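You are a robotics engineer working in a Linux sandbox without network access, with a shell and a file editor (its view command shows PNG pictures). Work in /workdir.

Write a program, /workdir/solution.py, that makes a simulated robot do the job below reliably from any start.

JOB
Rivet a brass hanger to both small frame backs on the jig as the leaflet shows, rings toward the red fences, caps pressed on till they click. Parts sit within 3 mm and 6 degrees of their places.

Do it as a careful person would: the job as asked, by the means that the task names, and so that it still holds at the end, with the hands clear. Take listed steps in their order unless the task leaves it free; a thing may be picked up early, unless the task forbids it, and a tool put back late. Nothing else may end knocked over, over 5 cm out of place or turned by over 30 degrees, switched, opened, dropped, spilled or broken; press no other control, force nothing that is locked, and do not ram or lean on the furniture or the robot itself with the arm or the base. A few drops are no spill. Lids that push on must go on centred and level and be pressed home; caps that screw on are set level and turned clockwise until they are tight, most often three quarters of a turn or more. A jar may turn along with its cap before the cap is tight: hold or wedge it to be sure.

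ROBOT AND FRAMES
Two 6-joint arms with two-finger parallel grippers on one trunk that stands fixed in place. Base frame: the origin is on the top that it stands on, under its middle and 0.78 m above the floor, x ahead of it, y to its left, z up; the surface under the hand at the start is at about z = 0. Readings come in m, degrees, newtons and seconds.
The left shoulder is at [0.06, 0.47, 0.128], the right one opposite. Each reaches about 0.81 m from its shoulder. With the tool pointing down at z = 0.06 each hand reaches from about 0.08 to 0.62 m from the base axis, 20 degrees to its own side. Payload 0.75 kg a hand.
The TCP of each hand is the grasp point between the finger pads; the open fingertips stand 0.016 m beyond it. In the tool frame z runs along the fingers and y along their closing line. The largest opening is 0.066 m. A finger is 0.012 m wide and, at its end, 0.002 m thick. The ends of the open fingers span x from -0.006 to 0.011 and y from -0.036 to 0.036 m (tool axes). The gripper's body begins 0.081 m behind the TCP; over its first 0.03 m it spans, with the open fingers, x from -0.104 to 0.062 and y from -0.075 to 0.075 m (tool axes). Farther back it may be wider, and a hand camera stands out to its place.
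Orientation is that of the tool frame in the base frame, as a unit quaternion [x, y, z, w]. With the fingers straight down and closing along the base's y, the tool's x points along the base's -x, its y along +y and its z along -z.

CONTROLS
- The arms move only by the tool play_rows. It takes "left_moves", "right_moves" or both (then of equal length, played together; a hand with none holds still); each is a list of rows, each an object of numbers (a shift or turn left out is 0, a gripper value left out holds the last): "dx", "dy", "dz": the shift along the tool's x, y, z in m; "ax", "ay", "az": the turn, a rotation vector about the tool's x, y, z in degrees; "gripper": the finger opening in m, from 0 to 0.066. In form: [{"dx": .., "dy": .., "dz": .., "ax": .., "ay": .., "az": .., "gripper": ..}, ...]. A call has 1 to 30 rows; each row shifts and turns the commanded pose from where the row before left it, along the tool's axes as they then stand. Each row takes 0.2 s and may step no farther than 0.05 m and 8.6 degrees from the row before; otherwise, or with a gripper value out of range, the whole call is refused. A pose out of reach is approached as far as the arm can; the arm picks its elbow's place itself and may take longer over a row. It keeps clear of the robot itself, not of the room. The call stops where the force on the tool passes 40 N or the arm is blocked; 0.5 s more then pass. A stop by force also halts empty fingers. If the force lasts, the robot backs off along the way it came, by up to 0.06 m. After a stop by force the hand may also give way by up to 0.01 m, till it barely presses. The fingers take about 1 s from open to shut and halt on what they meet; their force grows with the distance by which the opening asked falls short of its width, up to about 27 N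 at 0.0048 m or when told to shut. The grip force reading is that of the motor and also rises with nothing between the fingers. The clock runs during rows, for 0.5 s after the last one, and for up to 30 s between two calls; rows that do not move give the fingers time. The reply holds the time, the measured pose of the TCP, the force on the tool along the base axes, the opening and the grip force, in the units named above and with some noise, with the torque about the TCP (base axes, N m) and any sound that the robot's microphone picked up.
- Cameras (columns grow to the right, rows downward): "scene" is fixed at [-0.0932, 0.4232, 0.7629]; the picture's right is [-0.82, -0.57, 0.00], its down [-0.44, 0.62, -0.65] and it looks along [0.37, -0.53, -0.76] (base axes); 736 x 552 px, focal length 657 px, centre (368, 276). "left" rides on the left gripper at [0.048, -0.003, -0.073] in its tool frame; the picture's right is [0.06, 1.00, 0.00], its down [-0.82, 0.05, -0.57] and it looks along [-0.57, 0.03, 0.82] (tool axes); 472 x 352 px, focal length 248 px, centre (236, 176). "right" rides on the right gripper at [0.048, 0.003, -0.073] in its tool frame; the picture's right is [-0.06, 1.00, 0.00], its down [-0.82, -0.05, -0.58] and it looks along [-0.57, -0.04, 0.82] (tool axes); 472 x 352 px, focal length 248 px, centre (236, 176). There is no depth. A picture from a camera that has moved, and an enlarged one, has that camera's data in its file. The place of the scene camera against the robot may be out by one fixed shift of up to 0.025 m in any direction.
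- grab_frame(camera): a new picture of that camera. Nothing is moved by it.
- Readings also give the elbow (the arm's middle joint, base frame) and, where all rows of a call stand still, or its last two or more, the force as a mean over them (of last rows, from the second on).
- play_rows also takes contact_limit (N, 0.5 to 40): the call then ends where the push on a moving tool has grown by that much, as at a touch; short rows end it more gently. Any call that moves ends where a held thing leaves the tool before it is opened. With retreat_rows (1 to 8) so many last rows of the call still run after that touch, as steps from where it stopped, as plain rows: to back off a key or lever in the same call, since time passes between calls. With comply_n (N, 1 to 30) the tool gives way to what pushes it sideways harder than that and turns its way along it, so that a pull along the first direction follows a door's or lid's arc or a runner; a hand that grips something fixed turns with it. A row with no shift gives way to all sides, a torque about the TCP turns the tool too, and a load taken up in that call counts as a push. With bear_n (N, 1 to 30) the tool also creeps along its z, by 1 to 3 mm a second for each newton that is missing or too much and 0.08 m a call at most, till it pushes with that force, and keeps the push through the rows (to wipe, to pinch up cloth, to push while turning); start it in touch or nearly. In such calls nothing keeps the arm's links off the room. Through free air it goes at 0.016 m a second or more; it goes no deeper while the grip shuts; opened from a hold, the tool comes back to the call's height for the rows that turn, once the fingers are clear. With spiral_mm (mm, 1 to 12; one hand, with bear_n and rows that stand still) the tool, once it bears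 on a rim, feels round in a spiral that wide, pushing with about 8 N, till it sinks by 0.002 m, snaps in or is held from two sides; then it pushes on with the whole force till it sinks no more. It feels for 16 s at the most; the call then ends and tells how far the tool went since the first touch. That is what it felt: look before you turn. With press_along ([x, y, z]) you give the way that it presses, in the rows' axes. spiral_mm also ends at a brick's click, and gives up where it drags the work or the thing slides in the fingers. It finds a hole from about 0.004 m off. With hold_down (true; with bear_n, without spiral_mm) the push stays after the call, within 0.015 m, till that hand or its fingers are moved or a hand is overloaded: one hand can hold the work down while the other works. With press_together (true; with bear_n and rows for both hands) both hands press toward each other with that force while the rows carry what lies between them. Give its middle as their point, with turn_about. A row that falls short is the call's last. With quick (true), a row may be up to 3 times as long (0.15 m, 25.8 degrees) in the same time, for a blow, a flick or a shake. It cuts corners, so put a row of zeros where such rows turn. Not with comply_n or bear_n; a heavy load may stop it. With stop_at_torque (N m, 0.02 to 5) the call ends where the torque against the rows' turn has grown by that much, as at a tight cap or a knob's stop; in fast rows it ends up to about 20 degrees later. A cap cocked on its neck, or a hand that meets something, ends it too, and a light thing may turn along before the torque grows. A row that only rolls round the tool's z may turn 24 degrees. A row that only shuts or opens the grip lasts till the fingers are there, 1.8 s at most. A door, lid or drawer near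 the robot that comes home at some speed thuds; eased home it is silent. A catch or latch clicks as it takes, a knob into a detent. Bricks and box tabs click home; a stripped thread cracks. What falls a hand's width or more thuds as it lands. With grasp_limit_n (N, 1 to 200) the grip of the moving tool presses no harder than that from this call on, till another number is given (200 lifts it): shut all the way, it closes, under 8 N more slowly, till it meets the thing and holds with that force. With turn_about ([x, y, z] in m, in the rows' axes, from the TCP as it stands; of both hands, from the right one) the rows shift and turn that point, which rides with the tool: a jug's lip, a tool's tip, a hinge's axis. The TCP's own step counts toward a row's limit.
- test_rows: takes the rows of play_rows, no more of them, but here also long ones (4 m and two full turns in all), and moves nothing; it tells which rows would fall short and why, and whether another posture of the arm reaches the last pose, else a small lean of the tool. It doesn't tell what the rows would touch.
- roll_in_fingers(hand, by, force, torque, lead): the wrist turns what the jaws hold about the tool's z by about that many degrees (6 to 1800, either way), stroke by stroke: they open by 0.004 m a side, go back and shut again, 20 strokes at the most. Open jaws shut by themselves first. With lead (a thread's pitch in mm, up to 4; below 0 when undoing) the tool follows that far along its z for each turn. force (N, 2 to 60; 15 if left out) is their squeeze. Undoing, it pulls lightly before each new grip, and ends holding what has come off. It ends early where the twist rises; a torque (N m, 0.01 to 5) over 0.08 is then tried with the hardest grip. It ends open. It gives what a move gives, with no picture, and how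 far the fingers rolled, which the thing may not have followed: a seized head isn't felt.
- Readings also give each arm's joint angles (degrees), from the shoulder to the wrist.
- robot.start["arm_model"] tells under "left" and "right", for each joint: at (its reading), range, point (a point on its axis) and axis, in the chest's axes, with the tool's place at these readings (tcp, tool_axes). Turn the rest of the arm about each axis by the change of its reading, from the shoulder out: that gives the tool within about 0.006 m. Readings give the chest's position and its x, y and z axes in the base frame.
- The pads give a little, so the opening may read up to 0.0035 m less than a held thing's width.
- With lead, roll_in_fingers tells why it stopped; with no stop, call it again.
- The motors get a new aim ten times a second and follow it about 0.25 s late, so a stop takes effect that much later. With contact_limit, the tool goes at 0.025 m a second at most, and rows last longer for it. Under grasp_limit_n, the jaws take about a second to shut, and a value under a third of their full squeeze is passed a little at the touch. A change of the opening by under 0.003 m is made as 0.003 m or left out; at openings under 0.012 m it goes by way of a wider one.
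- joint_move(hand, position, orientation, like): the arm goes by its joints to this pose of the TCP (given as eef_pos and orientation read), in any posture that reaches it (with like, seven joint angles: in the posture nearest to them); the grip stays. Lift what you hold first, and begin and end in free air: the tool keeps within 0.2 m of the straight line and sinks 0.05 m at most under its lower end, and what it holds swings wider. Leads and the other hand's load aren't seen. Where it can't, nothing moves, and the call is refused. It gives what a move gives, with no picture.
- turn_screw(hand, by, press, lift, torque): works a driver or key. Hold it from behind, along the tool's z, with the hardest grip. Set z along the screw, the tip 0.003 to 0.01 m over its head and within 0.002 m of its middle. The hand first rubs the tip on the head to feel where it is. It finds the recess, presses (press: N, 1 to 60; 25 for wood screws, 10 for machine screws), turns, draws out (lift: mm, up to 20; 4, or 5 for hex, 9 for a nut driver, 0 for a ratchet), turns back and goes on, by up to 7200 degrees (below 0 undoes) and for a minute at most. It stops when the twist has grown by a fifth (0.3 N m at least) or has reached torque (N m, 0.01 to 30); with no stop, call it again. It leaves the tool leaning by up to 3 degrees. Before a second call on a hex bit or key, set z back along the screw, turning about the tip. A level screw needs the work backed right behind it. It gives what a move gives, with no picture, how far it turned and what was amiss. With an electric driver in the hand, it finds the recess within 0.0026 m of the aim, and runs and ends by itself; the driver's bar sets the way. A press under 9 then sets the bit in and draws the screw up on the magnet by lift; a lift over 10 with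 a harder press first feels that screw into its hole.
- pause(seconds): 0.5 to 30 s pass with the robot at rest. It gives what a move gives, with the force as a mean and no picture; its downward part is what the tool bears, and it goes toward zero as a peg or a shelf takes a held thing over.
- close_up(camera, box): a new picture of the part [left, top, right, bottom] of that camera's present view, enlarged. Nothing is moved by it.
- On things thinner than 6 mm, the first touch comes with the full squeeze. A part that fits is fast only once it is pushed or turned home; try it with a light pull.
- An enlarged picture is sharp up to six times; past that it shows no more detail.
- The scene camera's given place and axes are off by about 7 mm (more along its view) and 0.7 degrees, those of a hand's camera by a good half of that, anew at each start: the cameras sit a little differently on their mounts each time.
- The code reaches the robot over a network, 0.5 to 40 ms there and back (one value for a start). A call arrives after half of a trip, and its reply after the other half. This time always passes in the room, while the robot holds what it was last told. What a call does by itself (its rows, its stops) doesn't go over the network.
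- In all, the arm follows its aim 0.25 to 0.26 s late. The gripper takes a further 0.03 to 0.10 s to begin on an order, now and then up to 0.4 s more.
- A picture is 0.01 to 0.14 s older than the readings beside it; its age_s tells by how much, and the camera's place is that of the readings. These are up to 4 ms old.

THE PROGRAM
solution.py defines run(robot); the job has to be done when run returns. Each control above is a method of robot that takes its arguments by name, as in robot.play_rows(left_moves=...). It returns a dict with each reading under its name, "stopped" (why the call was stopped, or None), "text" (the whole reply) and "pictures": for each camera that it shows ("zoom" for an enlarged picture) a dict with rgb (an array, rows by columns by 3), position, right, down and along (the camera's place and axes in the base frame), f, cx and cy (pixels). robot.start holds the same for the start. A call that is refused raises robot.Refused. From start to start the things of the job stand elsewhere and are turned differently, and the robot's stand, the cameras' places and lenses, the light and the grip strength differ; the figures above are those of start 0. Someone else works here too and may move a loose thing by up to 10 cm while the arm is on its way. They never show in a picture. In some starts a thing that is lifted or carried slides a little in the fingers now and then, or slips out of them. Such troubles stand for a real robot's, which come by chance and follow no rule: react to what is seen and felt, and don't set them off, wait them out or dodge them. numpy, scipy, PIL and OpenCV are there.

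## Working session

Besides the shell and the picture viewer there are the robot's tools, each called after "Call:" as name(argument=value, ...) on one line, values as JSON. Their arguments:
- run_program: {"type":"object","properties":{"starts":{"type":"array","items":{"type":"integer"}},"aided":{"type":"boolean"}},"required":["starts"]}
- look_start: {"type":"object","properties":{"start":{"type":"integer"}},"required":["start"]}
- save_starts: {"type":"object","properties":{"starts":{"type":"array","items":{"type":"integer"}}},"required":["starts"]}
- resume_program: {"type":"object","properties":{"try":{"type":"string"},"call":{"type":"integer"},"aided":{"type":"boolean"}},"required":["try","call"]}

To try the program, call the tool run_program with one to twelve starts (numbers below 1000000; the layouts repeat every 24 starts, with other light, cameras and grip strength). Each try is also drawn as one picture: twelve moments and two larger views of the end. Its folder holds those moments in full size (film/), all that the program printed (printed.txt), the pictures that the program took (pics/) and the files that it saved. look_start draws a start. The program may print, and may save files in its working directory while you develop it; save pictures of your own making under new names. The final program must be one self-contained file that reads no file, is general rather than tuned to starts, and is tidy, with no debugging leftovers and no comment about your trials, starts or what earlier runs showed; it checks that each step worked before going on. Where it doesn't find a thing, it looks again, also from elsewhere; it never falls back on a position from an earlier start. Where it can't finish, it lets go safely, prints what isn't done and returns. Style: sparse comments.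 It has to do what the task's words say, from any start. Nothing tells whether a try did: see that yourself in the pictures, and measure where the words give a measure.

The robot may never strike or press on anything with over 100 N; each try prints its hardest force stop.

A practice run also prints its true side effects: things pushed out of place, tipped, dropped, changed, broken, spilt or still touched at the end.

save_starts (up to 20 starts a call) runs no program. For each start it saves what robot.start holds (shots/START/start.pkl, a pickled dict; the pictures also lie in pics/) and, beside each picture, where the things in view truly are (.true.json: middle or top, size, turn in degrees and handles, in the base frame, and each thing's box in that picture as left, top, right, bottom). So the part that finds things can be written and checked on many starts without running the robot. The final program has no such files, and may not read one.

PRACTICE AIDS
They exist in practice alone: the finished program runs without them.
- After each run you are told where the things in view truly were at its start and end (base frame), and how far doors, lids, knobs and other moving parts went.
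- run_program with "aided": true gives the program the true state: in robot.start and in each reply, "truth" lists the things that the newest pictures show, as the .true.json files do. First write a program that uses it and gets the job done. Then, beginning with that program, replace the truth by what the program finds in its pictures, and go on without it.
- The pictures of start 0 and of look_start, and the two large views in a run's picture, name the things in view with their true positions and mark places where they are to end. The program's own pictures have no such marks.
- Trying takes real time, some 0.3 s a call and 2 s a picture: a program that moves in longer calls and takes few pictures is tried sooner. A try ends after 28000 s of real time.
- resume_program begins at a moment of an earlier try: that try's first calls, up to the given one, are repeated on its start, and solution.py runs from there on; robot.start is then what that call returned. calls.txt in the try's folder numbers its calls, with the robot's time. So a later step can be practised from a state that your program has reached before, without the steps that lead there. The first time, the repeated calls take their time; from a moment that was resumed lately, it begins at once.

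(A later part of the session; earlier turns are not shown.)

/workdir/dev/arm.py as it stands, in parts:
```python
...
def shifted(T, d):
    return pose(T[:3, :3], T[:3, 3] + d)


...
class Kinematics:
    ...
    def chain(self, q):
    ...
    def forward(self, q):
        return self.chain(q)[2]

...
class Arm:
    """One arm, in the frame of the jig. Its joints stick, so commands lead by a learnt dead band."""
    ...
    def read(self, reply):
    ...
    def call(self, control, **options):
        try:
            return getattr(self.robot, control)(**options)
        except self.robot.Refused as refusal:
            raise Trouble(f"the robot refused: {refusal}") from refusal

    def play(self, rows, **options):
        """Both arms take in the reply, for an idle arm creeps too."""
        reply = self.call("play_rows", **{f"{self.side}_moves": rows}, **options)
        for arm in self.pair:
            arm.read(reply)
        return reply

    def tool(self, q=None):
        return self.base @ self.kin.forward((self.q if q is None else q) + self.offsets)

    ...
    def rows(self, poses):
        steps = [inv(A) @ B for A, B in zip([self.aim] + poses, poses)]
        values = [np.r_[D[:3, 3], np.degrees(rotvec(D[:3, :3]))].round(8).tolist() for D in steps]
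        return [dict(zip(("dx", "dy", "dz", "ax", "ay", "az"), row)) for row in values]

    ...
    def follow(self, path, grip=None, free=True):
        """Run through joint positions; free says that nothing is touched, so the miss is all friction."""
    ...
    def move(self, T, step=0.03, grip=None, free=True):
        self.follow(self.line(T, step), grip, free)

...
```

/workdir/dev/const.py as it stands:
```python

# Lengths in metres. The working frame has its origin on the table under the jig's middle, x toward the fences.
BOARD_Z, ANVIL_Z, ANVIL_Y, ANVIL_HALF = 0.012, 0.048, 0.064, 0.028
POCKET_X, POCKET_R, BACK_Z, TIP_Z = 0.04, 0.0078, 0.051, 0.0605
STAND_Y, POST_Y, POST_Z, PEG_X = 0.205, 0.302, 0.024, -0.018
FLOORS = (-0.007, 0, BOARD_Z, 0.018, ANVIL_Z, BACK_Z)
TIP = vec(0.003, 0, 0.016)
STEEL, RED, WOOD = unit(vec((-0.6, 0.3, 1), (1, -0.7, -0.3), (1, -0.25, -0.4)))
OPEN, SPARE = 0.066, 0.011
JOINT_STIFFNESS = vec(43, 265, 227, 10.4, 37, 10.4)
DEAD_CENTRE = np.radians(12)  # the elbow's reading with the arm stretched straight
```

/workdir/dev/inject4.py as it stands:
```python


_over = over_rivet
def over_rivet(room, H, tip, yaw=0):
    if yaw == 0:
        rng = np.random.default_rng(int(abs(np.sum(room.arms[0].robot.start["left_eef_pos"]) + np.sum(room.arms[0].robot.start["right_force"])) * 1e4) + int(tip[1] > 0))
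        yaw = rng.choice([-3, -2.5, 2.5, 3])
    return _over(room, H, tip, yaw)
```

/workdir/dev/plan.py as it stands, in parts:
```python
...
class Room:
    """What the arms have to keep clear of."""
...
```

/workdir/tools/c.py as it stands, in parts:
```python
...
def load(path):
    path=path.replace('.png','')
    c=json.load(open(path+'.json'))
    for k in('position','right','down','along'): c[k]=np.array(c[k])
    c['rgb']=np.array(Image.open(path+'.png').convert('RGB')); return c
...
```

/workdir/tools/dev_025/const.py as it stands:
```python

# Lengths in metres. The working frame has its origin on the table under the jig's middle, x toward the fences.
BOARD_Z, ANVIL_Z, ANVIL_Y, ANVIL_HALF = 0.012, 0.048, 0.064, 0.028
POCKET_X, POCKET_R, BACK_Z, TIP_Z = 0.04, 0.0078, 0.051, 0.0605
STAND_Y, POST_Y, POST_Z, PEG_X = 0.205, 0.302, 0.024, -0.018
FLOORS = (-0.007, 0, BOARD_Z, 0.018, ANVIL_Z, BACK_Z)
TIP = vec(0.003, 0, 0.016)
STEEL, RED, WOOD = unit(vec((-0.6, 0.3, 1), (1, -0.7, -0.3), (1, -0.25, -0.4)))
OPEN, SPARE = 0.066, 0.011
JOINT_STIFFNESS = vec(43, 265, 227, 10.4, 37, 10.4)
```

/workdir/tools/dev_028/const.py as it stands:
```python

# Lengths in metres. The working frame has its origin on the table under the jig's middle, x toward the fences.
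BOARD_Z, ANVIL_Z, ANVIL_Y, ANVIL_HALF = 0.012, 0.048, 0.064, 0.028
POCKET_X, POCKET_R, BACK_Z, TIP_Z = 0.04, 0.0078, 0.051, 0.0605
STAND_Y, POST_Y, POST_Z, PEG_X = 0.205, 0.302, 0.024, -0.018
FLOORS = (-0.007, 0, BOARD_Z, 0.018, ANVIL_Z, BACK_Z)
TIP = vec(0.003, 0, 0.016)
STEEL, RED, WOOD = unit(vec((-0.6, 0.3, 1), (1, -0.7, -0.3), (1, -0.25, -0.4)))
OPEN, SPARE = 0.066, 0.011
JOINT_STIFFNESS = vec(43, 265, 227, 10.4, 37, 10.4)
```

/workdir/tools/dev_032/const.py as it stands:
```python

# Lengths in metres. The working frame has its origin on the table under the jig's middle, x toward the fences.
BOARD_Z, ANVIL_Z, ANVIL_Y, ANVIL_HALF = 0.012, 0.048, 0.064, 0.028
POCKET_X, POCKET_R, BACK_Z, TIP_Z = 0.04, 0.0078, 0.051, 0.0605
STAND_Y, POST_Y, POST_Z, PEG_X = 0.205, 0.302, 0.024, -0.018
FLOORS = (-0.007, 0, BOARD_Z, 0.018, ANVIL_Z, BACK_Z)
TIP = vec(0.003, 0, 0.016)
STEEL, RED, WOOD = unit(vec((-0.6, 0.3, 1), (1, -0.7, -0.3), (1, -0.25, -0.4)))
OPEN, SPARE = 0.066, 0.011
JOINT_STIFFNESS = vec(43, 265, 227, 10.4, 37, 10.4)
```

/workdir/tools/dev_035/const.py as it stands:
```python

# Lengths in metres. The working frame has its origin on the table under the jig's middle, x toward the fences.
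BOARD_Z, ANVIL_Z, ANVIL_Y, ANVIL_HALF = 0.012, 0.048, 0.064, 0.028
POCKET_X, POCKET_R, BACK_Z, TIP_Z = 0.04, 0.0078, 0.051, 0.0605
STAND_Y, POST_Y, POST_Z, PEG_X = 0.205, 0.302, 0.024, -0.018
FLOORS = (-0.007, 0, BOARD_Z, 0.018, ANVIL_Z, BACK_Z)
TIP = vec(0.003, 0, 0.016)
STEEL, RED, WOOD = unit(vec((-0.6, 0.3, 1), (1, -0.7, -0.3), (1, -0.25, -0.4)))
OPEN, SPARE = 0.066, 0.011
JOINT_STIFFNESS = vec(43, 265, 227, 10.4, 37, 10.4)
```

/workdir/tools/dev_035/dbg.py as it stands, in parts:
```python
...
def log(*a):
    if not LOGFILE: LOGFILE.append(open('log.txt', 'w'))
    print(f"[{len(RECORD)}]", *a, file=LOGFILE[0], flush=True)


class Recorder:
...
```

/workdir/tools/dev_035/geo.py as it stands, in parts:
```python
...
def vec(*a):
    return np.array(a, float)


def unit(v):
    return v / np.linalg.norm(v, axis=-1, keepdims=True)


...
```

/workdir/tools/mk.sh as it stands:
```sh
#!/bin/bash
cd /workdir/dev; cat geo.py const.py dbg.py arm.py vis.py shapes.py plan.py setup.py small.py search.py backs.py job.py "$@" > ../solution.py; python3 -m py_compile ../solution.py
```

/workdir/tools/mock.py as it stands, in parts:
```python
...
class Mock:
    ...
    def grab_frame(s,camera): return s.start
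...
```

Call:
run_program(starts=[343], aided=true)

```text
start 343: the program ran to its end; ended at 39 s after 22 calls; force stops 0; side effects: none; picture: runs/038_start343/film.png
truly, at the start (base frame, m): press rivet middle [0.197, 0.021, 0.019], turned 74.0 degrees; small frame back middle [0.335, 0.145, 0.05], turned -90.0 degrees; brass hanger middle [0.334, 0.242, 0.027], turned -90.0 degrees; press rivet middle [0.201, -0.099, 0.019], turned -51.0 degrees; small frame back middle [0.335, -0.265, 0.05], turned 90.0 degrees; brass hanger middle [0.333, -0.362, 0.027], turned -90.0 degrees; rivet cap middle [0.484, 0.087, 0.005], turned -95.0 degrees; rivet cap middle [0.405, -0.208, 0.017], turned 82.0 degrees; riveting jig middle [0.335, -0.06, 0.035], turned -90.0 degrees; riveting board middle [0.335, -0.06, 0.024], turned -90.0 degrees; riveting leaflet middle [0.59, -0.16, 0.133], turned -90.0 degrees; mortar crumb middle [0.487, 0.209, -0.004], turned -90.0 degrees; rubber stamp middle [0.26, 0.34, 0.039], turned -75.0 degrees; tile shard middle [0.562, 0.117, -0.004], turned -90.0 degrees; tile shard middle [0.441, 0.403, -0.004], turned -90.0 degrees; mortar lump middle [0.495, 0.409, -0.002], turned -90.0 degrees
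truly, at the end (base frame, m): press rivet middle [0.197, 0.021, 0.019], turned 74.0 degrees; small frame back middle [0.335, 0.145, 0.05], turned -90.0 degrees; brass hanger middle [0.334, 0.242, 0.027], turned -90.0 degrees; press rivet middle [0.201, -0.099, 0.019], turned -51.0 degrees; small frame back middle [0.335, -0.265, 0.05], turned 90.0 degrees; brass hanger middle [0.333, -0.362, 0.027], turned -90.0 degrees; rivet cap middle [0.484, 0.087, 0.005], turned -95.0 degrees; rivet cap middle [0.405, -0.208, 0.017], turned 82.0 degrees; rubber stamp middle [0.26, 0.34, 0.039], turned -75.0 degrees; ink pad middle [0.29, 0.49, 0.008], turned -90.0 degrees; tile shard middle [0.441, 0.403, -0.004], turned -90.0 degrees; mortar lump middle [0.447, 0.474, 0.004], turned -90.0 degrees; mortar lump middle [0.495, 0.409, -0.002], turned -90.0 degrees; wooden caddy middle [0.53, -0.523, 0.033], turned -66.0 degrees; picture hanger middle [0.535, -0.472, 0.012], turned -125.0 degrees; picture hanger ring middle [0.542, -0.461, 0.011], turned to -6.7 degrees (shut 0.0, open 100.0)
truly, parts that move: picture hanger ring turns from 0 (shut) to 100 (open) degrees: 26.2 at the start, 26.2 to 26.2 on the way, 26.2 at the end; picture hanger ring turns from 0 (shut) to 100 (open) degrees: 29.6 at the start, 29.6 to 29.6 on the way, 29.6 at the end; picture hanger ring turns from 0 (shut) to 100 (open) degrees: -6.7 at the start, -6.7 to -6.7 on the way, -6.7 at the end
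```

```bash
cd /workdir; cat runs/038_start343/log.txt; cat runs/038_start343/calls.txt; tools/mk.sh inject4.py
```

```text
[1] resync left [ 0.88  0.44 -0.33 -0.86  0.34  0.71]
[4] sight 0.9 188 move [ 12.07 -13.57   6.3 ]
[8] resync right [ 1.1   0.6  -0.12 -1.22  0.09  1.12]
[8] goal [0.64 0.42 0.32]
[10] locked? [ 5.14 39.92 15.84 -0.03 94.65 16.81]
[11] resync left [ 0.02  1.38 -4.66 -0.03  2.64  0.36]
[11] now [ 5.12 37.97 20.5  -0.   92.01 19.31]
[13] resync left [ 0.51 -1.48 -0.45 -0.18  1.18  0.06]
[13] then [ 34.3  -13.41 107.92   0.21  86.26  34.7 ]
[15] goal [ 0.64 -0.43  0.32]
[17] locked? [ 5.16 38.77 19.81 -1.84 92.44 16.29]
[18] now [ 5.13 37.89 20.5  -1.71 91.83 18.81]
[20] resync right [-0.71  0.64 -0.31  0.9   0.66 -1.04]
[20] then [ 35.65 -15.3  107.87  -3.8   86.28  36.29]
[22] END {1: [], -1: []}
1 3.5 s play_rows
2 5.7 s play_rows
3 5.7 s grab_frame
4 6.4 s grab_frame
5 6.5 s test_rows
6 8.2 s play_rows
7 8.3 s test_rows
8 12.2 s play_rows
9 14.9 s joint_move
10 15.6 s play_rows
11 17.3 s play_rows
12 17.5 s test_rows
13 23.2 s play_rows
14 23.2 s test_rows
15 25.5 s play_rows
16 28.2 s joint_move
17 28.9 s play_rows
18 30.6 s play_rows
19 30.8 s test_rows
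20 36.5 s play_rows
21 36.5 s test_rows
22 38.8 s play_rows
```

```bash
cd /workdir; cat > dev/stop3.py <<'E'


def run(robot):
    robot = Recorder(robot)
    log(list(robot.start))
    if "left" not in (robot.start.get("pictures") or {}):
        robot.start = dict(robot.start, pictures={s: robot.grab_frame(camera=s)["pictures"][s] for s in ("left", "right")})
    room = Room([Arm(robot, "left"), Arm(robot, "right")])
    arm = room.arms[0]
    log("locked?", np.degrees(arm.q))
    try:
        arm.follow([arm.q + vec(0, -0.01, 0, 0, 0, 0.05)])
    except Trouble as t:
        log("trouble", t)
    log("now", np.degrees(arm.q), arm.tool()[:3, 3])
    arm.move(shifted(arm.home, vec(0.03, -0.1 * arm.sign, 0)))
    log("then", np.degrees(arm.q), arm.tool()[:3, 3])
E
tools/mk.sh stop3.py; sed -n 60,70p runs/036_start343/calls.txt
```

```text
60 125.3 s play_rows
61 127.2 s play_rows
62 127.2 s grab_frame
63 127.5 s test_rows
64 134.0 s play_rows
65 134.7 s play_rows
66 134.8 s test_rows
67 140.3 s play_rows
68 140.5 s test_rows
69 140.6 s test_rows
70 140.7 s test_rows
```

Call:
resume_program(try="036_start343", call=67, aided=true)

```text
start 343: the program crashed; ended at 146 s after 5 calls; force stops 0; side effects: none; picture: runs/039_start343/film.png
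truly, at the start (base frame, m): press rivet middle [0.197, 0.021, 0.019], turned 74.0 degrees; small frame back middle [0.335, 0.145, 0.05], turned -90.0 degrees; brass hanger middle [0.334, 0.242, 0.027], turned -90.0 degrees; press rivet middle [0.201, -0.099, 0.019], turned -51.0 degrees; small frame back middle [0.335, -0.265, 0.05], turned 90.0 degrees; brass hanger middle [0.333, -0.362, 0.027], turned -90.0 degrees; rivet cap middle [0.484, 0.087, 0.005], turned -95.0 degrees; rivet cap middle [0.405, -0.208, 0.017], turned 82.0 degrees; riveting jig middle [0.335, -0.06, 0.035], turned -90.0 degrees; riveting board middle [0.335, -0.06, 0.024], turned -90.0 degrees; riveting leaflet middle [0.59, -0.16, 0.133], turned -90.0 degrees; mortar crumb middle [0.487, 0.209, -0.004], turned -90.0 degrees; rubber stamp middle [0.26, 0.34, 0.039], turned -75.0 degrees; tile shard middle [0.562, 0.117, -0.004], turned -90.0 degrees; tile shard middle [0.441, 0.403, -0.004], turned -90.0 degrees; mortar lump middle [0.495, 0.409, -0.002], turned -90.0 degrees
truly, at the end (base frame, m): press rivet middle [0.197, 0.021, 0.019], turned 74.0 degrees; small frame back middle [0.335, 0.145, 0.05], turned -90.0 degrees; brass hanger middle [0.334, 0.242, 0.027], turned -90.0 degrees; press rivet middle [0.201, -0.099, 0.019], turned -51.0 degrees; small frame back middle [0.335, -0.265, 0.05], turned 90.0 degrees; brass hanger middle [0.333, -0.362, 0.027], turned -90.0 degrees; rivet cap middle [0.484, 0.087, 0.005], turned -95.0 degrees; rivet cap middle [0.405, -0.208, 0.017], turned 82.0 degrees; mortar crumb middle [0.487, 0.209, -0.004], turned -90.0 degrees; mortar lump middle [0.495, 0.409, -0.002], turned -90.0 degrees; mortar lump middle [0.588, 0.439, 0.011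], turned -90.0 degrees; tile shard middle [0.441, 0.403, -0.004], turned -90.0 degrees; tile shard middle [0.562, 0.117, -0.004], turned -90.0 degrees; mortar crumb middle [0.675, 0.371, -0.003], turned -90.0 degrees; mortar lump middle [0.447, 0.474, 0.004], turned -90.0 degrees; tile shard middle [0.735, 0.27, -0.004], turned -90.0 degrees
Traceback (most recent call last):
  File "solution.py", line 1956, in run
    arm.move(shifted(arm.home, vec(0.03, -0.1 * arm.sign, 0)))
    ~~~~~~~~^^^^^^^^^^^^^^^^^^^^^^^^^^^^^^^^^^^^^^^^^^^^^^^^^^
  File "solution.py", line 439, in move
    self.follow(self.line(T, step), grip, free)
                ~~~~~~~~~^^^^^^^^^
  File "solution.py", line 434, in line
    raise Trouble(f"the {self.side} arm cannot reach")
<run_path>.Trouble: the left arm cannot reach
```

```bash
cd /workdir; cat runs/039_start343/log.txt; tail -6 runs/039_start343/calls.txt; python3 - <<'E'
import pickle
f=open('/workdir/runs/039_start343/record.pkl','rb')
s=pickle.load(f); print(s['text'][:1500])
while True:
    try: n,k,r=pickle.load(f)
    except EOFError: break
    print(n,k if n!='play_rows' else len(k['left_moves']), r['text'][:500])
E
```

```text
[0] ['stopped', 'text', 'clock', 'left_eef_pos', 'left_orientation', 'left_force', 'left_mean force', 'left_moment', 'left_gripper_width', 'left_grip_force', 'left_joint angles', 'left_elbow', 'right_eef_pos', 'right_orientation', 'right_force', 'right_mean force', 'right_moment', 'right_gripper_width', 'right_grip_force', 'right_joint angles', 'right_elbow', "left joints allow a turn about the tool's z of", 'chest position', 'chest axes', 'truth', 'pictures', 'arm_model']
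[2] locked? [ 48.4   60.83   2.31  25.19 109.07 -35.9 ]
[5] REPLY stopped in row 1 (left hand): the arm was blocked; the commanded pose is now the measured one None
[5] trouble the left arm was stopped: its elbow locked straight
[5] now [ 20.18  47.14   5.83   3.92 125.84  21.3 ] [0.53 0.29 0.27]
67 140.3 s play_rows
68 140.3 s grab_frame
69 140.4 s grab_frame
70 142.1 s play_rows
71 144.3 s joint_move
72 145.5 s play_rows
clock: 140.3
left_eef_pos: [0.3835, -0.0155, 0.1759]
left_orientation: [0.716, 0.665, -0.207, 0.044]
left_force: [7.4, -7.3, 5.3]
left_mean force: [6.94, -7.75, 5.81]
left_moment: [0.18, 0.04, -0.05]
left_gripper_width: 0.0661
left_grip_force: 0.0
left_joint angles: [48.4, 60.8, 0.0, 2.3, 25.2, 109.1, -35.9]
left_elbow: [0.253, 0.252, 0.222]
right_eef_pos: [0.2633, -0.4215, 0.2215]
right_orientation: [-0.028, 0.999, -0.019, 0.011]
right_force: [1.0, 0.0, -0.4]
right_mean force: [0.46, -0.11, -0.3]
right_moment: [0.0, -0.01, 0.01]
right_gripper_width: 0.0661
right_grip_force: 0.0
right_joint angles: [15.7, -29.0, 0.0, 118.7, -2.4, 89.7, 12.5]
right_elbow: [-0.0301, -0.4951, 0.4191]
left joints allow a turn about the tool's z of: [70.0, -270.0]
chest position: [-0.0, -0.0001, 0.128]
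chest axes: [[1.0, 0.0, 0.0], [0.0, 1.0, 0.0], [0.0, 0.0, 1.0]]
grab_frame {'camera': 'left'} taken
grab_frame {'camera': 'right'} taken
play_rows 6 clock: 142.1
left_eef_pos: [0.3836, -0.0155, 0.1758]
left_orientation: [0.716, 0.665, -0.207, 0.044]
left_force: [6.0, -8.3, 5.8]
left_mean force: [7.13, -7.84, 5.77]
left_moment: [0.17, 0.01, -0.02]
left_gripper_width: 0.0661
left_grip_force: 0.0
left_joint angles: [48.4, 60.8, 0.0, 2.3, 25.2, 109.0, -35.9]
left_elbow: [0.253, 0.252, 0.222]
right_eef_pos: [0.2633, -0.4215, 0.2215]
right_orientation: [-0.028, 0.999, -0.019, 0.011]
right_force: [0.6, -0.4, -0.4]
right_mean force: [0.29, 0.51, 0.2
joint_move {'hand': 'left', 'position': [0.26, 0.41, 0.22], 'orientation': [0.0, 1.0, 0.0, 6.123233995736766e-17], 'like': [16.68156291191836, -28.568770950404826, 0.0, 118.61326536991241, 0.01493890764876503, 89.98860332731668, 16.63181230551983]} clock: 144.3
left_eef_pos: [0.5237, 0.2703, 0.2671]
left_orientation: [0.026, 0.999, -0.043, -0.007]
left_force: [21.6, -8.6, 11.8]
left_moment: [-0.24, -0.32, 0.02]
left_gripper_width: 0.0661
left_grip_force: 0.1
left_joint angles: [21.4, 48.3, 0.0, 4.2, 6.1, 126.5, 22.1]
left_elbow: [0.305, 0.374, 0.2829]
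right_eef_pos: [0.2633, -0.4215, 0.2215]
right_orientation: [-0.028, 0.999, -0.019, 0.011]
right_force: [1.0, 1.1, -0.1]
right_moment: [0.05, 0.02, -0.01]
right_gripper_width: 0.0661
right_gr
play_rows 1 clock: 145.5
left_eef_pos: [0.5292, 0.2858, 0.2697]
left_orientation: [0.01, 1.0, -0.03, 0.001]
left_force: [-3.0, 1.6, -2.3]
left_mean force: [21.98, -8.26, 10.96]
left_moment: [-0.05, 0.13, -0.06]
left_gripper_width: 0.0661
left_grip_force: 0.1
left_joint angles: [20.2, 47.1, 0.0, 5.8, 3.9, 125.8, 21.3]
left_elbow: [0.304, 0.3799, 0.2878]
right_eef_pos: [0.2633, -0.4215, 0.2215]
right_orientation: [-0.028, 0.999, -0.019, 0.011]
right_force: [0.2, 0.5, 0.2]
right_mean force: [0.5, -0.06, -0.14]
```

```bash
cd /workdir; python3 - <<'E'
import pickle
f=open('/workdir/runs/039_start343/record.pkl','rb')
s=pickle.load(f)
while True:
    try: n,k,r=pickle.load(f)
    except EOFError: break
    if n!='grab_frame': print(n, r['stopped'], r['text'][-600:])
E
cat > dev/stop3.py <<'E'


def run(robot):
    robot = Recorder(robot)
    if "left" not in (robot.start.get("pictures") or {}):
        robot.start = dict(robot.start, pictures={s: robot.grab_frame(camera=s)["pictures"][s] for s in ("left", "right")})
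    room = Room([Arm(robot, "left"), Arm(robot, "right")])
    arm = room.arms[0]
    log("locked?", np.degrees(arm.q))
    for k in range(3):
        _, points, T = arm.kin.chain(arm.q)
        out = unit(points[4] - points[1])
        arm.aim = T
        for d in (0.01, 0.02, 0.0, -0.01, -0.03):
            P = shifted(T, d * out)
            r = arm.play(arm.rows([P, P, P]))
            arm.aim = arm.kin.forward(arm.q) if r["stopped"] or "out of reach" in r["text"] else P
            log(d, np.degrees(arm.q), r["stopped"], "out of reach" in r["text"])
        if arm.q[2] > 0.3:
            break
E
tools/mk.sh stop3.py
```

```text
play_rows None nt angles: [48.4, 60.8, 0.0, 2.3, 25.2, 109.0, -35.9]
left_elbow: [0.253, 0.252, 0.222]
right_eef_pos: [0.2633, -0.4215, 0.2215]
right_orientation: [-0.028, 0.999, -0.019, 0.011]
right_force: [0.6, -0.4, -0.4]
right_mean force: [0.29, 0.51, 0.22]
right_moment: [0.03, 0.01, -0.03]
right_gripper_width: 0.0661
right_grip_force: 0.0
right_joint angles: [15.7, -29.1, 0.0, 118.7, -2.4, 89.7, 12.5]
right_elbow: [-0.0301, -0.4951, 0.4191]
left joints allow a turn about the tool's z of: [70.0, -270.0]
chest position: [-0.0, -0.0001, 0.128]
chest axes: [[1.0, 0.0, 0.0], [0.0, 1.0, 0.0], [0.0, 0.0, 1.0]]
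joint_move None -8.6, 11.8]
left_moment: [-0.24, -0.32, 0.02]
left_gripper_width: 0.0661
left_grip_force: 0.1
left_joint angles: [21.4, 48.3, 0.0, 4.2, 6.1, 126.5, 22.1]
left_elbow: [0.305, 0.374, 0.2829]
right_eef_pos: [0.2633, -0.4215, 0.2215]
right_orientation: [-0.028, 0.999, -0.019, 0.011]
right_force: [1.0, 1.1, -0.1]
right_moment: [0.05, 0.02, -0.01]
right_gripper_width: 0.0661
right_grip_force: 0.1
right_joint angles: [15.7, -29.1, 0.0, 118.7, -2.4, 89.7, 12.5]
right_elbow: [-0.0301, -0.4951, 0.4191]
chest position: [-0.0, -0.0001, 0.128]
chest axes: [[1.0, 0.0, 0.0], [0.0, 1.0, 0.0], [0.0, 0.0, 1.0]]
play_rows stopped in row 1 (left hand): the arm was blocked; the commanded pose is now the measured one 33, -0.4215, 0.2215]
right_orientation: [-0.028, 0.999, -0.019, 0.011]
right_force: [0.2, 0.5, 0.2]
right_mean force: [0.5, -0.06, -0.14]
right_moment: [0.0, 0.02, 0.01]
right_gripper_width: 0.0661
right_grip_force: 0.1
right_joint angles: [15.7, -29.1, 0.0, 118.7, -2.4, 89.7, 12.5]
right_elbow: [-0.0301, -0.4951, 0.4191]
left joints allow a turn about the tool's z of: [190.0, -150.0]
chest position: [-0.0, -0.0001, 0.128]
chest axes: [[1.0, 0.0, 0.0], [0.0, 1.0, 0.0], [0.0, 0.0, 1.0]]
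stops so far: 1
stopped in row 1 (left hand): the arm was blocked; the commanded pose is now the measured one
```

Call:
resume_program(try="036_start343", call=67, aided=true)

```text
start 343: the program ran to its end; ended at 154 s after 17 calls; force stops 0; side effects: none; picture: runs/040_start343/film.png
truly, at the start (base frame, m): press rivet middle [0.197, 0.021, 0.019], turned 74.0 degrees; small frame back middle [0.335, 0.145, 0.05], turned -90.0 degrees; brass hanger middle [0.334, 0.242, 0.027], turned -90.0 degrees; press rivet middle [0.201, -0.099, 0.019], turned -51.0 degrees; small frame back middle [0.335, -0.265, 0.05], turned 90.0 degrees; brass hanger middle [0.333, -0.362, 0.027], turned -90.0 degrees; rivet cap middle [0.484, 0.087, 0.005], turned -95.0 degrees; rivet cap middle [0.405, -0.208, 0.017], turned 82.0 degrees; riveting jig middle [0.335, -0.06, 0.035], turned -90.0 degrees; riveting board middle [0.335, -0.06, 0.024], turned -90.0 degrees; riveting leaflet middle [0.59, -0.16, 0.133], turned -90.0 degrees; mortar crumb middle [0.487, 0.209, -0.004], turned -90.0 degrees; rubber stamp middle [0.26, 0.34, 0.039], turned -75.0 degrees; tile shard middle [0.562, 0.117, -0.004], turned -90.0 degrees; tile shard middle [0.441, 0.403, -0.004], turned -90.0 degrees; mortar lump middle [0.495, 0.409, -0.002], turned -90.0 degrees
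truly, at the end (base frame, m): press rivet middle [0.197, 0.021, 0.019], turned 74.0 degrees; small frame back middle [0.335, 0.145, 0.05], turned -90.0 degrees; brass hanger middle [0.334, 0.242, 0.027], turned -90.0 degrees; press rivet middle [0.201, -0.099, 0.019], turned -51.0 degrees; small frame back middle [0.335, -0.265, 0.05], turned 90.0 degrees; brass hanger middle [0.333, -0.362, 0.027], turned -90.0 degrees; rivet cap middle [0.484, 0.087, 0.005], turned -95.0 degrees; rivet cap middle [0.405, -0.208, 0.017], turned 82.0 degrees; riveting jig middle [0.335, -0.06, 0.035], turned -90.0 degrees; riveting board middle [0.335, -0.06, 0.024], turned -90.0 degrees; riveting leaflet middle [0.59, -0.16, 0.133], turned -90.0 degrees; mortar crumb middle [0.487, 0.209, -0.004], turned -90.0 degrees; wooden caddy middle [0.53, -0.523, 0.033], turned -66.0 degrees; picture hanger middle [0.535, -0.472, 0.012], turned -125.0 degrees; picture hanger ring middle [0.542, -0.461, 0.011], turned to -6.7 degrees (shut 0.0, open 100.0); picture hanger middle [0.55, -0.447, 0.013], turned 147.0 degrees
truly, parts that move: picture hanger ring turns from 0 (shut) to 100 (open) degrees: -6.7 at the start, -6.7 to -6.7 on the way, -6.7 at the end
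```

```bash
cd /workdir; cat runs/040_start343/log.txt
```

```text
[2] locked? [ 48.4   60.83   2.31  25.19 109.07 -35.9 ]
[3] 0.01 [ 48.4   60.83   2.33  25.19 109.05 -35.9 ] None False
[4] 0.02 [ 48.4   60.84   2.33  25.19 109.04 -35.91] None False
[5] 0.0 [ 48.4   60.86   2.28  25.19 109.05 -35.91] None False
[6] -0.01 [ 48.39  60.87   2.28  25.19 109.04 -35.92] None False
[7] REPLY stopped in row 3 (left hand): the arm was blocked; the commanded pose is now the measured one None
[7] -0.03 [ 48.36  60.84   2.41  25.24 108.99 -35.93] stopped in row 3 (left hand): the arm was blocked; the commanded pose is now the measured one False
[8] 0.01 [ 48.37  60.34   5.69  25.1  107.46 -36.53] None True
[9] 0.02 [ 48.36  60.3    5.71  25.14 107.45 -36.53] None True
[10] 0.0 [ 48.38  59.81   4.79  24.99 107.88 -36.34] None False
[11] -0.01 [ 48.38  59.78   4.32  24.98 108.29 -36.51] None True
[12] -0.03 [ 48.38  59.77   4.31  24.98 108.29 -36.51] None True
[13] 0.01 [ 48.38  58.6    7.01  24.91 107.22 -37.09] None True
[14] 0.02 [ 48.37  57.68   8.99  24.84 106.17 -37.58] None True
[15] 0.0 [ 48.36  57.2    6.3   24.68 107.53 -37.14] None False
[16] -0.01 [ 48.38  59.02   2.7   24.89 109.08 -36.28] None True
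[17] -0.03 [ 48.4   59.37   2.32  24.88 109.42 -36.18] None True
```

```bash
cd /workdir; grep -h "poise" runs/0[23]*/log.txt | grep -o "elbow [0-9]*" | awk '{print int($2/5)*5}' | sort -n | uniq -c | head -12; grep "poise" runs/0[23]*/log.txt | awk '$NF<50' | cut -c1-120 | head -20; ls runs/0[23]*/log.txt | wc -l; cat tools/lib.py
```

```text
      2 35
     13 40
     19 45
     54 50
    176 55
     62 60
     28 65
     32 70
     31 75
    100 80
     43 85
    187 90
runs/020_start7/log.txt:[91] poise 2 [ 0.22 -0.16 -0.37] elbow 43
runs/022_start7/log.txt:[209] poise 3 [-0.19 -0.58  0.06] elbow 47
runs/022_start7/log.txt:[358] poise 1 [-0.2   0.14  0.34] elbow 38
runs/022_start7/log.txt:[493] poise 2 [ 0.22 -0.33  0.56] elbow 44
runs/023_start12/log.txt:[182] poise 1 [ 0.18 -0.07 -0.3 ] elbow 43
runs/023_start19/log.txt:[137] poise 3 [ 0.31 -0.14  0.29] elbow 44
runs/023_start19/log.txt:[294] poise 2 [ 0.06 -0.32  0.95] elbow 39
runs/023_start19/log.txt:[412] poise 2 [ 0.09  0.19 -0.43] elbow 43
runs/023_start19/log.txt:[428] poise 3 [ 0.14 -0.14  0.47] elbow 45
runs/023_start20/log.txt:[443] TROUBLE the left arm was stopped: stopped in row 8 (left hand): the force on the tool pas
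runs/023_start20/log.txt:[478] TROUBLE the left arm was stopped: stopped in row 7 (left hand): the force on the tool pas
runs/023_start20/log.txt:[512] TROUBLE the left arm was stopped: stopped in row 6 (left hand): the force on the tool pas
runs/023_start20/log.txt:[548] TROUBLE the left arm was stopped: stopped in row 6 (left hand): the force on the tool pas
runs/023_start20/log.txt:[586] TROUBLE the left arm was stopped: stopped in row 5 (left hand): the force on the tool pas
runs/023_start20/log.txt:[623] TROUBLE the left arm was stopped: stopped in row 5 (left hand): the force on the tool pas
runs/024_start12/log.txt:[336] poise 5 [ 0.07  0.28 -0.34] elbow 49
runs/024_start12/log.txt:[492] poise 5 [ 0.31  0.24 -1.24] elbow 41
runs/024_start4/log.txt:[511] poise 4 [-0.26  0.97 -0.71] elbow 47
runs/024_start9/log.txt:[493] poise 4 [ 0.4   0.14 -0.  ] elbow 40
runs/024_start9/log.txt:[509] poise 1 [ 0.48 -0.03  0.69] elbow 43
84
import os,pickle,json,sys
from PIL import Image
for f in os.environ.get('MODS','geo const arm vis').split():
    exec(compile(open(f'/workdir/dev/{f}.py').read(),f'/workdir/dev/{f}.py','exec'))
np.set_printoptions(precision=2, suppress=True, linewidth=200)
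log=print
def loadpic(path):
    path=path.replace('.png','')
    c=json.load(open(path+'.json')); c['rgb']=np.array(Image.open(path+'.png').convert('RGB')); return c
def draw(view,Ms,scale=1,cols=((0,255,255),(255,0,255),(255,255,0),(0,255,0))):
    im=cv2.resize(view.rgb.astype(np.uint8),None,fx=scale,fy=scale,interpolation=cv2.INTER_CUBIC)
    for M,col in zip(Ms,cols*9):
        for u in view.project(np.atleast_2d(M)[:,:3]):
            if abs(u).max()<1e4: cv2.circle(im,tuple((((u+.5)*scale-.5)*16).round().astype(int)),12,col,-1,cv2.LINE_AA,4)
    return im
def sheet(ims,out='/tmp/a.png',cols=3,w=None):
    if w: ims=[cv2.resize(i,(w,int(i.shape[0]*w/i.shape[1])),interpolation=cv2.INTER_AREA) for i in ims]
    H=max(i.shape[0] for i in ims);W=max(i.shape[1] for i in ims)
    M=np.zeros((H*((len(ims)+cols-1)//cols),W*cols,3),np.uint8)
    for k,i in enumerate(ims): M[k//cols*H:k//cols*H+i.shape[0],k%cols*W:k%cols*W+i.shape[1]]=i
    Image.fromarray(M).save(out)
def unpickle(path):
    out=[]
    with open(path,'rb') as f:
        while True:
            try: out.append(pickle.load(f))
            except EOFError: return out
def kept(run,name): return [(n,t) for n,k,t in unpickle(f'/workdir/runs/{run}/kept.pkl') if k==name]
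_P={}
def picfile(run,n):
    import glob
    if run not in _P:
        R=unpickle(f'/workdir/runs/{run}/record.pkl')
        calls=[i for i in range(1,len(R)) if R[i][2].get('pictures')]
        files=[f for f in sorted(glob.glob(f'/workdir/runs/{run}/pics/*.png'),key=lambda f:int(f.split('/')[-1].split('_')[0])) if '/000_' not in f]
        if len(files)!=len(calls): print('mismatch',len(files),len(calls))
        _P[run]=dict(zip(calls,files))
    return _P[run][n]
def kview(run,n,d):
    v=View.__new__(View); v.__dict__.update(d)
    v.rgb=np.array(Image.open(picfile(run,n)).convert('RGB'),np.float32) if d['rgb'] is None else cv2.imdecode(d['rgb'],1).astype(np.float32); return v
def offline(s,jx=None):
    class Rb: start=pickle.load(open(f'/workdir/shots/{s}/start.pkl','rb'))
    room=Room([Arm(Rb,'left'),Arm(Rb,'right')])
    for a in room.arms:
        a.base=pose(np.eye(3),(-(jx or (0.335 if s in(7,9,12,19) else 0.285)),0.06,0))
        a.q=a.posture(a.base @ pose(facing(0), (0.26, a.sign * 0.41, 0.22)))
    return room
keep=lambda *a:None
keep_view=keep
```

```bash
cd /workdir; cat > dev/stop3.py <<'E'


def run(robot):
    robot = Recorder(robot)
    if "left" not in (robot.start.get("pictures") or {}):
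        robot.start = dict(robot.start, pictures={s: robot.grab_frame(camera=s)["pictures"][s] for s in ("left", "right")})
    room = Room([Arm(robot, "left"), Arm(robot, "right")])
    arm = room.arms[0]
    log("locked?", np.degrees(arm.q))
    for k in range(4):
        q = arm.q.copy()
        d = np.radians((21, 30, 45, 60)[k]) - q[2]
        q += d * vec(0, -0.55, 1, 0, -0.45, 0)
        T = arm.kin.forward(q)
        try:
            r = arm.call("joint_move", hand=arm.side, position=T[:3, 3].tolist(), orientation=Rotation.from_matrix(T[:3, :3]).as_quat().tolist(), like=np.insert(np.degrees(q), 2, 0).tolist())
            arm.read(r)
            log("joint", np.degrees(q), np.degrees(arm.q), r["stopped"], r["clock"])
        except Trouble as t:
            log(t)
        if arm.q[2] > 0.25:
            r = arm.play([{}, {}, {}])
            log("after", np.degrees(arm.q), r["stopped"])
            return
E
tools/mk.sh stop3.py
```

```text
(no output)
```

Call:
resume_program(try="036_start343", call=67, aided=true)

```text
start 343: the program ran to its end; ended at 146 s after 6 calls; force stops 0; side effects: none; picture: runs/041_start343/film.png
truly, at the start (base frame, m): press rivet middle [0.197, 0.021, 0.019], turned 74.0 degrees; small frame back middle [0.335, 0.145, 0.05], turned -90.0 degrees; brass hanger middle [0.334, 0.242, 0.027], turned -90.0 degrees; press rivet middle [0.201, -0.099, 0.019], turned -51.0 degrees; small frame back middle [0.335, -0.265, 0.05], turned 90.0 degrees; brass hanger middle [0.333, -0.362, 0.027], turned -90.0 degrees; rivet cap middle [0.484, 0.087, 0.005], turned -95.0 degrees; rivet cap middle [0.405, -0.208, 0.017], turned 82.0 degrees; riveting jig middle [0.335, -0.06, 0.035], turned -90.0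 degrees; riveting board middle [0.335, -0.06, 0.024], turned -90.0 degrees; riveting leaflet middle [0.59, -0.16, 0.133], turned -90.0 degrees; mortar crumb middle [0.487, 0.209, -0.004], turned -90.0 degrees; rubber stamp middle [0.26, 0.34, 0.039], turned -75.0 degrees; tile shard middle [0.562, 0.117, -0.004], turned -90.0 degrees; tile shard middle [0.441, 0.403, -0.004], turned -90.0 degrees; mortar lump middle [0.495, 0.409, -0.002], turned -90.0 degrees
truly, at the end (base frame, m): press rivet middle [0.197, 0.021, 0.019], turned 74.0 degrees; small frame back middle [0.335, 0.145, 0.05], turned -90.0 degrees; brass hanger middle [0.334, 0.242, 0.027], turned -90.0 degrees; press rivet middle [0.201, -0.099, 0.019], turned -51.0 degrees; small frame back middle [0.335, -0.265, 0.05], turned 90.0 degrees; brass hanger middle [0.333, -0.362, 0.027], turned -90.0 degrees; rivet cap middle [0.405, -0.208, 0.017], turned 82.0 degrees; riveting jig middle [0.335, -0.06, 0.035], turned -90.0 degrees; riveting board middle [0.335, -0.06, 0.024], turned -90.0 degrees; riveting leaflet middle [0.59, -0.16, 0.133], turned -90.0 degrees; mortar crumb middle [0.487, 0.209, -0.004], turned -90.0 degrees; wooden caddy middle [0.53, -0.523, 0.033], turned -66.0 degrees; picture hanger middle [0.535, -0.472, 0.012], turned -125.0 degrees; picture hanger ring middle [0.542, -0.461, 0.011], turned to -6.7 degrees (shut 0.0, open 100.0); picture hanger middle [0.55, -0.447, 0.013], turned 147.0 degrees; picture hanger ring middle [0.554, -0.472, 0.021], turned to 29.6 degrees (shut 0.0, open 100.0)
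truly, parts that move: picture hanger ring turns from 0 (shut) to 100 (open) degrees: -6.7 at the start, -6.7 to -6.7 on the way, -6.7 at the end; picture hanger ring turns from 0 (shut) to 100 (open) degrees: -6.7 at the start, -6.7 to -6.7 on the way, -6.7 at the end; picture hanger ring turns from 0 (shut) to 100 (open) degrees: 29.6 at the start, 29.6 to 29.6 on the way, 29.6 at the end
```

```bash
cd /workdir; cat runs/041_start343/log.txt
```

```text
[2] locked? [ 48.4   60.83   2.31  25.19 109.07 -35.9 ]
[3] joint [ 48.4   50.55  21.    25.19 100.66 -35.9 ] [ 48.55  61.96   2.39  26.3  109.35 -31.7 ] None 142.9
[4] joint [ 48.55  46.77  30.    26.3   96.92 -31.7 ] [ 48.57  61.58   2.3   27.79 110.71 -25.18] None 144.2
[5] joint [ 48.57  38.09  45.    27.79  91.49 -25.18] [ 48.63  61.59   2.3   29.41 113.9  -15.99] None 145.2
[6] joint [ 48.63  29.86  60.    29.41  87.94 -15.99] [ 48.9   61.58   2.3   31.49 118.7   -5.57] None 146.2
```

```bash
cd /workdir; cat > dev/stop3.py <<'E'


def run(robot):
    robot = Recorder(robot)
    if "left" not in (robot.start.get("pictures") or {}):
        robot.start = dict(robot.start, pictures={s: robot.grab_frame(camera=s)["pictures"][s] for s in ("left", "right")})
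    room = Room([Arm(robot, "left"), Arm(robot, "right")])
    arm = room.arms[0]
    log("locked?", np.degrees(arm.q))
    for k in range(4):
        for j in range(4):
            _, points, T = arm.kin.chain(arm.q)
            out = T[:3, :3].T @ unit(points[4] - points[1]) * 0.01
            r = arm.play([dict(dx=out[0], dy=out[1], dz=out[2])] * (6 if k + j == 0 else 2) + [{}] * 6)
            log("out", np.degrees(arm.q), r["stopped"], r["text"].split("\n")[-1][:200])
        r = arm.play([dict(dx=-out[0], dy=-out[1], dz=-out[2])] * 2 + [{}] * 3)
        log("in", np.degrees(arm.q), r["stopped"], r["text"].split("\n")[-1][:200])
        if arm.q[2] > 0.25:
            return
E
tools/mk.sh stop3.py
```

```text
(no output)
```

Call:
resume_program(try="036_start343", call=67, aided=true)

```text
start 343: the program ran to its end; ended at 178 s after 22 calls; force stops 0; side effects: none; picture: runs/042_start343/film.png
truly, at the start (base frame, m): press rivet middle [0.197, 0.021, 0.019], turned 74.0 degrees; small frame back middle [0.335, 0.145, 0.05], turned -90.0 degrees; brass hanger middle [0.334, 0.242, 0.027], turned -90.0 degrees; press rivet middle [0.201, -0.099, 0.019], turned -51.0 degrees; small frame back middle [0.335, -0.265, 0.05], turned 90.0 degrees; brass hanger middle [0.333, -0.362, 0.027], turned -90.0 degrees; rivet cap middle [0.484, 0.087, 0.005], turned -95.0 degrees; rivet cap middle [0.405, -0.208, 0.017], turned 82.0 degrees; riveting jig middle [0.335, -0.06, 0.035], turned -90.0 degrees; riveting board middle [0.335, -0.06, 0.024], turned -90.0 degrees; riveting leaflet middle [0.59, -0.16, 0.133], turned -90.0 degrees; mortar crumb middle [0.487, 0.209, -0.004], turned -90.0 degrees; rubber stamp middle [0.26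, 0.34, 0.039], turned -75.0 degrees; tile shard middle [0.562, 0.117, -0.004], turned -90.0 degrees; tile shard middle [0.441, 0.403, -0.004], turned -90.0 degrees; mortar lump middle [0.495, 0.409, -0.002], turned -90.0 degrees
truly, at the end (base frame, m): press rivet middle [0.197, 0.021, 0.019], turned 74.0 degrees; small frame back middle [0.335, 0.145, 0.05], turned -90.0 degrees; brass hanger middle [0.334, 0.242, 0.027], turned -90.0 degrees; press rivet middle [0.201, -0.099, 0.019], turned -51.0 degrees; small frame back middle [0.335, -0.265, 0.05], turned 90.0 degrees; brass hanger middle [0.333, -0.362, 0.027], turned -90.0 degrees; rivet cap middle [0.484, 0.087, 0.005], turned -95.0 degrees; rivet cap middle [0.405, -0.208, 0.017], turned 82.0 degrees; riveting leaflet middle [0.59, -0.16, 0.133], turned -90.0 degrees; riveting jig middle [0.335, -0.06, 0.035], turned -90.0 degrees; wooden caddy middle [0.53, -0.523, 0.033], turned -66.0 degrees; picture hanger middle [0.535, -0.472, 0.012], turned -125.0 degrees; riveting board middle [0.335, -0.06, 0.024], turned -90.0 degrees; picture hanger ring middle [0.542, -0.461, 0.011], turned to -6.7 degrees (shut 0.0, open 100.0); picture hanger middle [0.55, -0.447, 0.013], turned 147.0 degrees; picture hanger ring middle [0.554, -0.472, 0.021], turned to 29.6 degrees (shut 0.0, open 100.0)
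truly, parts that move: picture hanger ring turns from 0 (shut) to 100 (open) degrees: -6.7 at the start, -6.7 to -6.7 on the way, -6.7 at the end; picture hanger ring turns from 0 (shut) to 100 (open) degrees: -6.7 at the start, -6.7 to -6.7 on the way, -6.7 at the end; picture hanger ring turns from 0 (shut) to 100 (open) degrees: 29.6 at the start, 29.6 to 29.6 on the way, 29.6 at the end
```

```bash
cd /workdir; cat runs/042_start343/log.txt
```

```text
[2] locked? [ 48.4   60.83   2.31  25.19 109.07 -35.9 ]
[3] out [ 46.6   60.14   2.48  25.79 107.43 -36.79] None chest axes: [[1.0, 0.0, 0.0], [0.0, 1.0, 0.0], [0.0, 0.0, 1.0]]
[4] out [ 45.22  57.5    2.62  26.46 104.86 -37.01] None chest axes: [[1.0, 0.0, 0.0], [0.0, 1.0, 0.0], [0.0, 0.0, 1.0]]
[5] out [ 45.24  57.43   2.62  26.51 104.84 -37.  ] None chest axes: [[1.0, 0.0, 0.0], [0.0, 1.0, 0.0], [0.0, 0.0, 1.0]]
[6] out [ 44.85  56.56   2.6   26.64 103.26 -37.01] None chest axes: [[1.0, 0.0, 0.0], [0.0, 1.0, 0.0], [0.0, 0.0, 1.0]]
[7] in [ 44.86  56.51   2.6   26.59 103.24 -37.02] None chest axes: [[1.0, 0.0, 0.0], [0.0, 1.0, 0.0], [0.0, 0.0, 1.0]]
[8] out [ 44.84  56.43   2.65  26.65 103.22 -37.01] None chest axes: [[1.0, 0.0, 0.0], [0.0, 1.0, 0.0], [0.0, 0.0, 1.0]]
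[9] out [ 44.27  55.55   2.68  26.84 101.32 -36.98] None chest axes: [[1.0, 0.0, 0.0], [0.0, 1.0, 0.0], [0.0, 0.0, 1.0]]
[10] out [ 43.86  54.78   2.69  26.98  99.64 -37.03] None chest axes: [[1.0, 0.0, 0.0], [0.0, 1.0, 0.0], [0.0, 0.0, 1.0]]
[11] out [ 43.19  53.45   2.79  27.17  96.15 -37.  ] None chest axes: [[1.0, 0.0, 0.0], [0.0, 1.0, 0.0], [0.0, 0.0, 1.0]]
[12] in [ 43.17  53.41   2.79  27.22  96.1  -37.03] None chest axes: [[1.0, 0.0, 0.0], [0.0, 1.0, 0.0], [0.0, 0.0, 1.0]]
[13] out [ 43.18  53.35   2.77  27.18  96.11 -37.03] None chest axes: [[1.0, 0.0, 0.0], [0.0, 1.0, 0.0], [0.0, 0.0, 1.0]]
[14] out [ 42.93  53.08   2.79  27.24  94.03 -37.02] None chest axes: [[1.0, 0.0, 0.0], [0.0, 1.0, 0.0], [0.0, 0.0, 1.0]]
[15] out [ 42.39  52.07   2.77  27.29  87.49 -37.02] None chest axes: [[1.0, 0.0, 0.0], [0.0, 1.0, 0.0], [0.0, 0.0, 1.0]]
[16] out [ 42.3   51.99   2.8   27.4   84.02 -37.01] None chest axes: [[1.0, 0.0, 0.0], [0.0, 1.0, 0.0], [0.0, 0.0, 1.0]]
[17] in [ 42.29  51.91   2.82  27.4   84.05 -37.01] None chest axes: [[1.0, 0.0, 0.0], [0.0, 1.0, 0.0], [0.0, 0.0, 1.0]]
[18] out [ 42.29  51.87   2.79  27.41  84.04 -37.04] None chest axes: [[1.0, 0.0, 0.0], [0.0, 1.0, 0.0], [0.0, 0.0, 1.0]]
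[19] out [ 42.26  51.79   2.8   27.15  80.14 -37.  ] None chest axes: [[1.0, 0.0, 0.0], [0.0, 1.0, 0.0], [0.0, 0.0, 1.0]]
[20] out [ 42.29  48.59   8.52  27.22  76.65 -38.49] None chest axes: [[1.0, 0.0, 0.0], [0.0, 1.0, 0.0], [0.0, 0.0, 1.0]]
[21] out [ 42.28  48.32   9.04  27.28  76.38 -38.62] None chest axes: [[1.0, 0.0, 0.0], [0.0, 1.0, 0.0], [0.0, 0.0, 1.0]]
[22] in [ 42.29  50.2    2.81  27.11  81.13 -37.02] None chest axes: [[1.0, 0.0, 0.0], [0.0, 1.0, 0.0], [0.0, 0.0, 1.0]]
```

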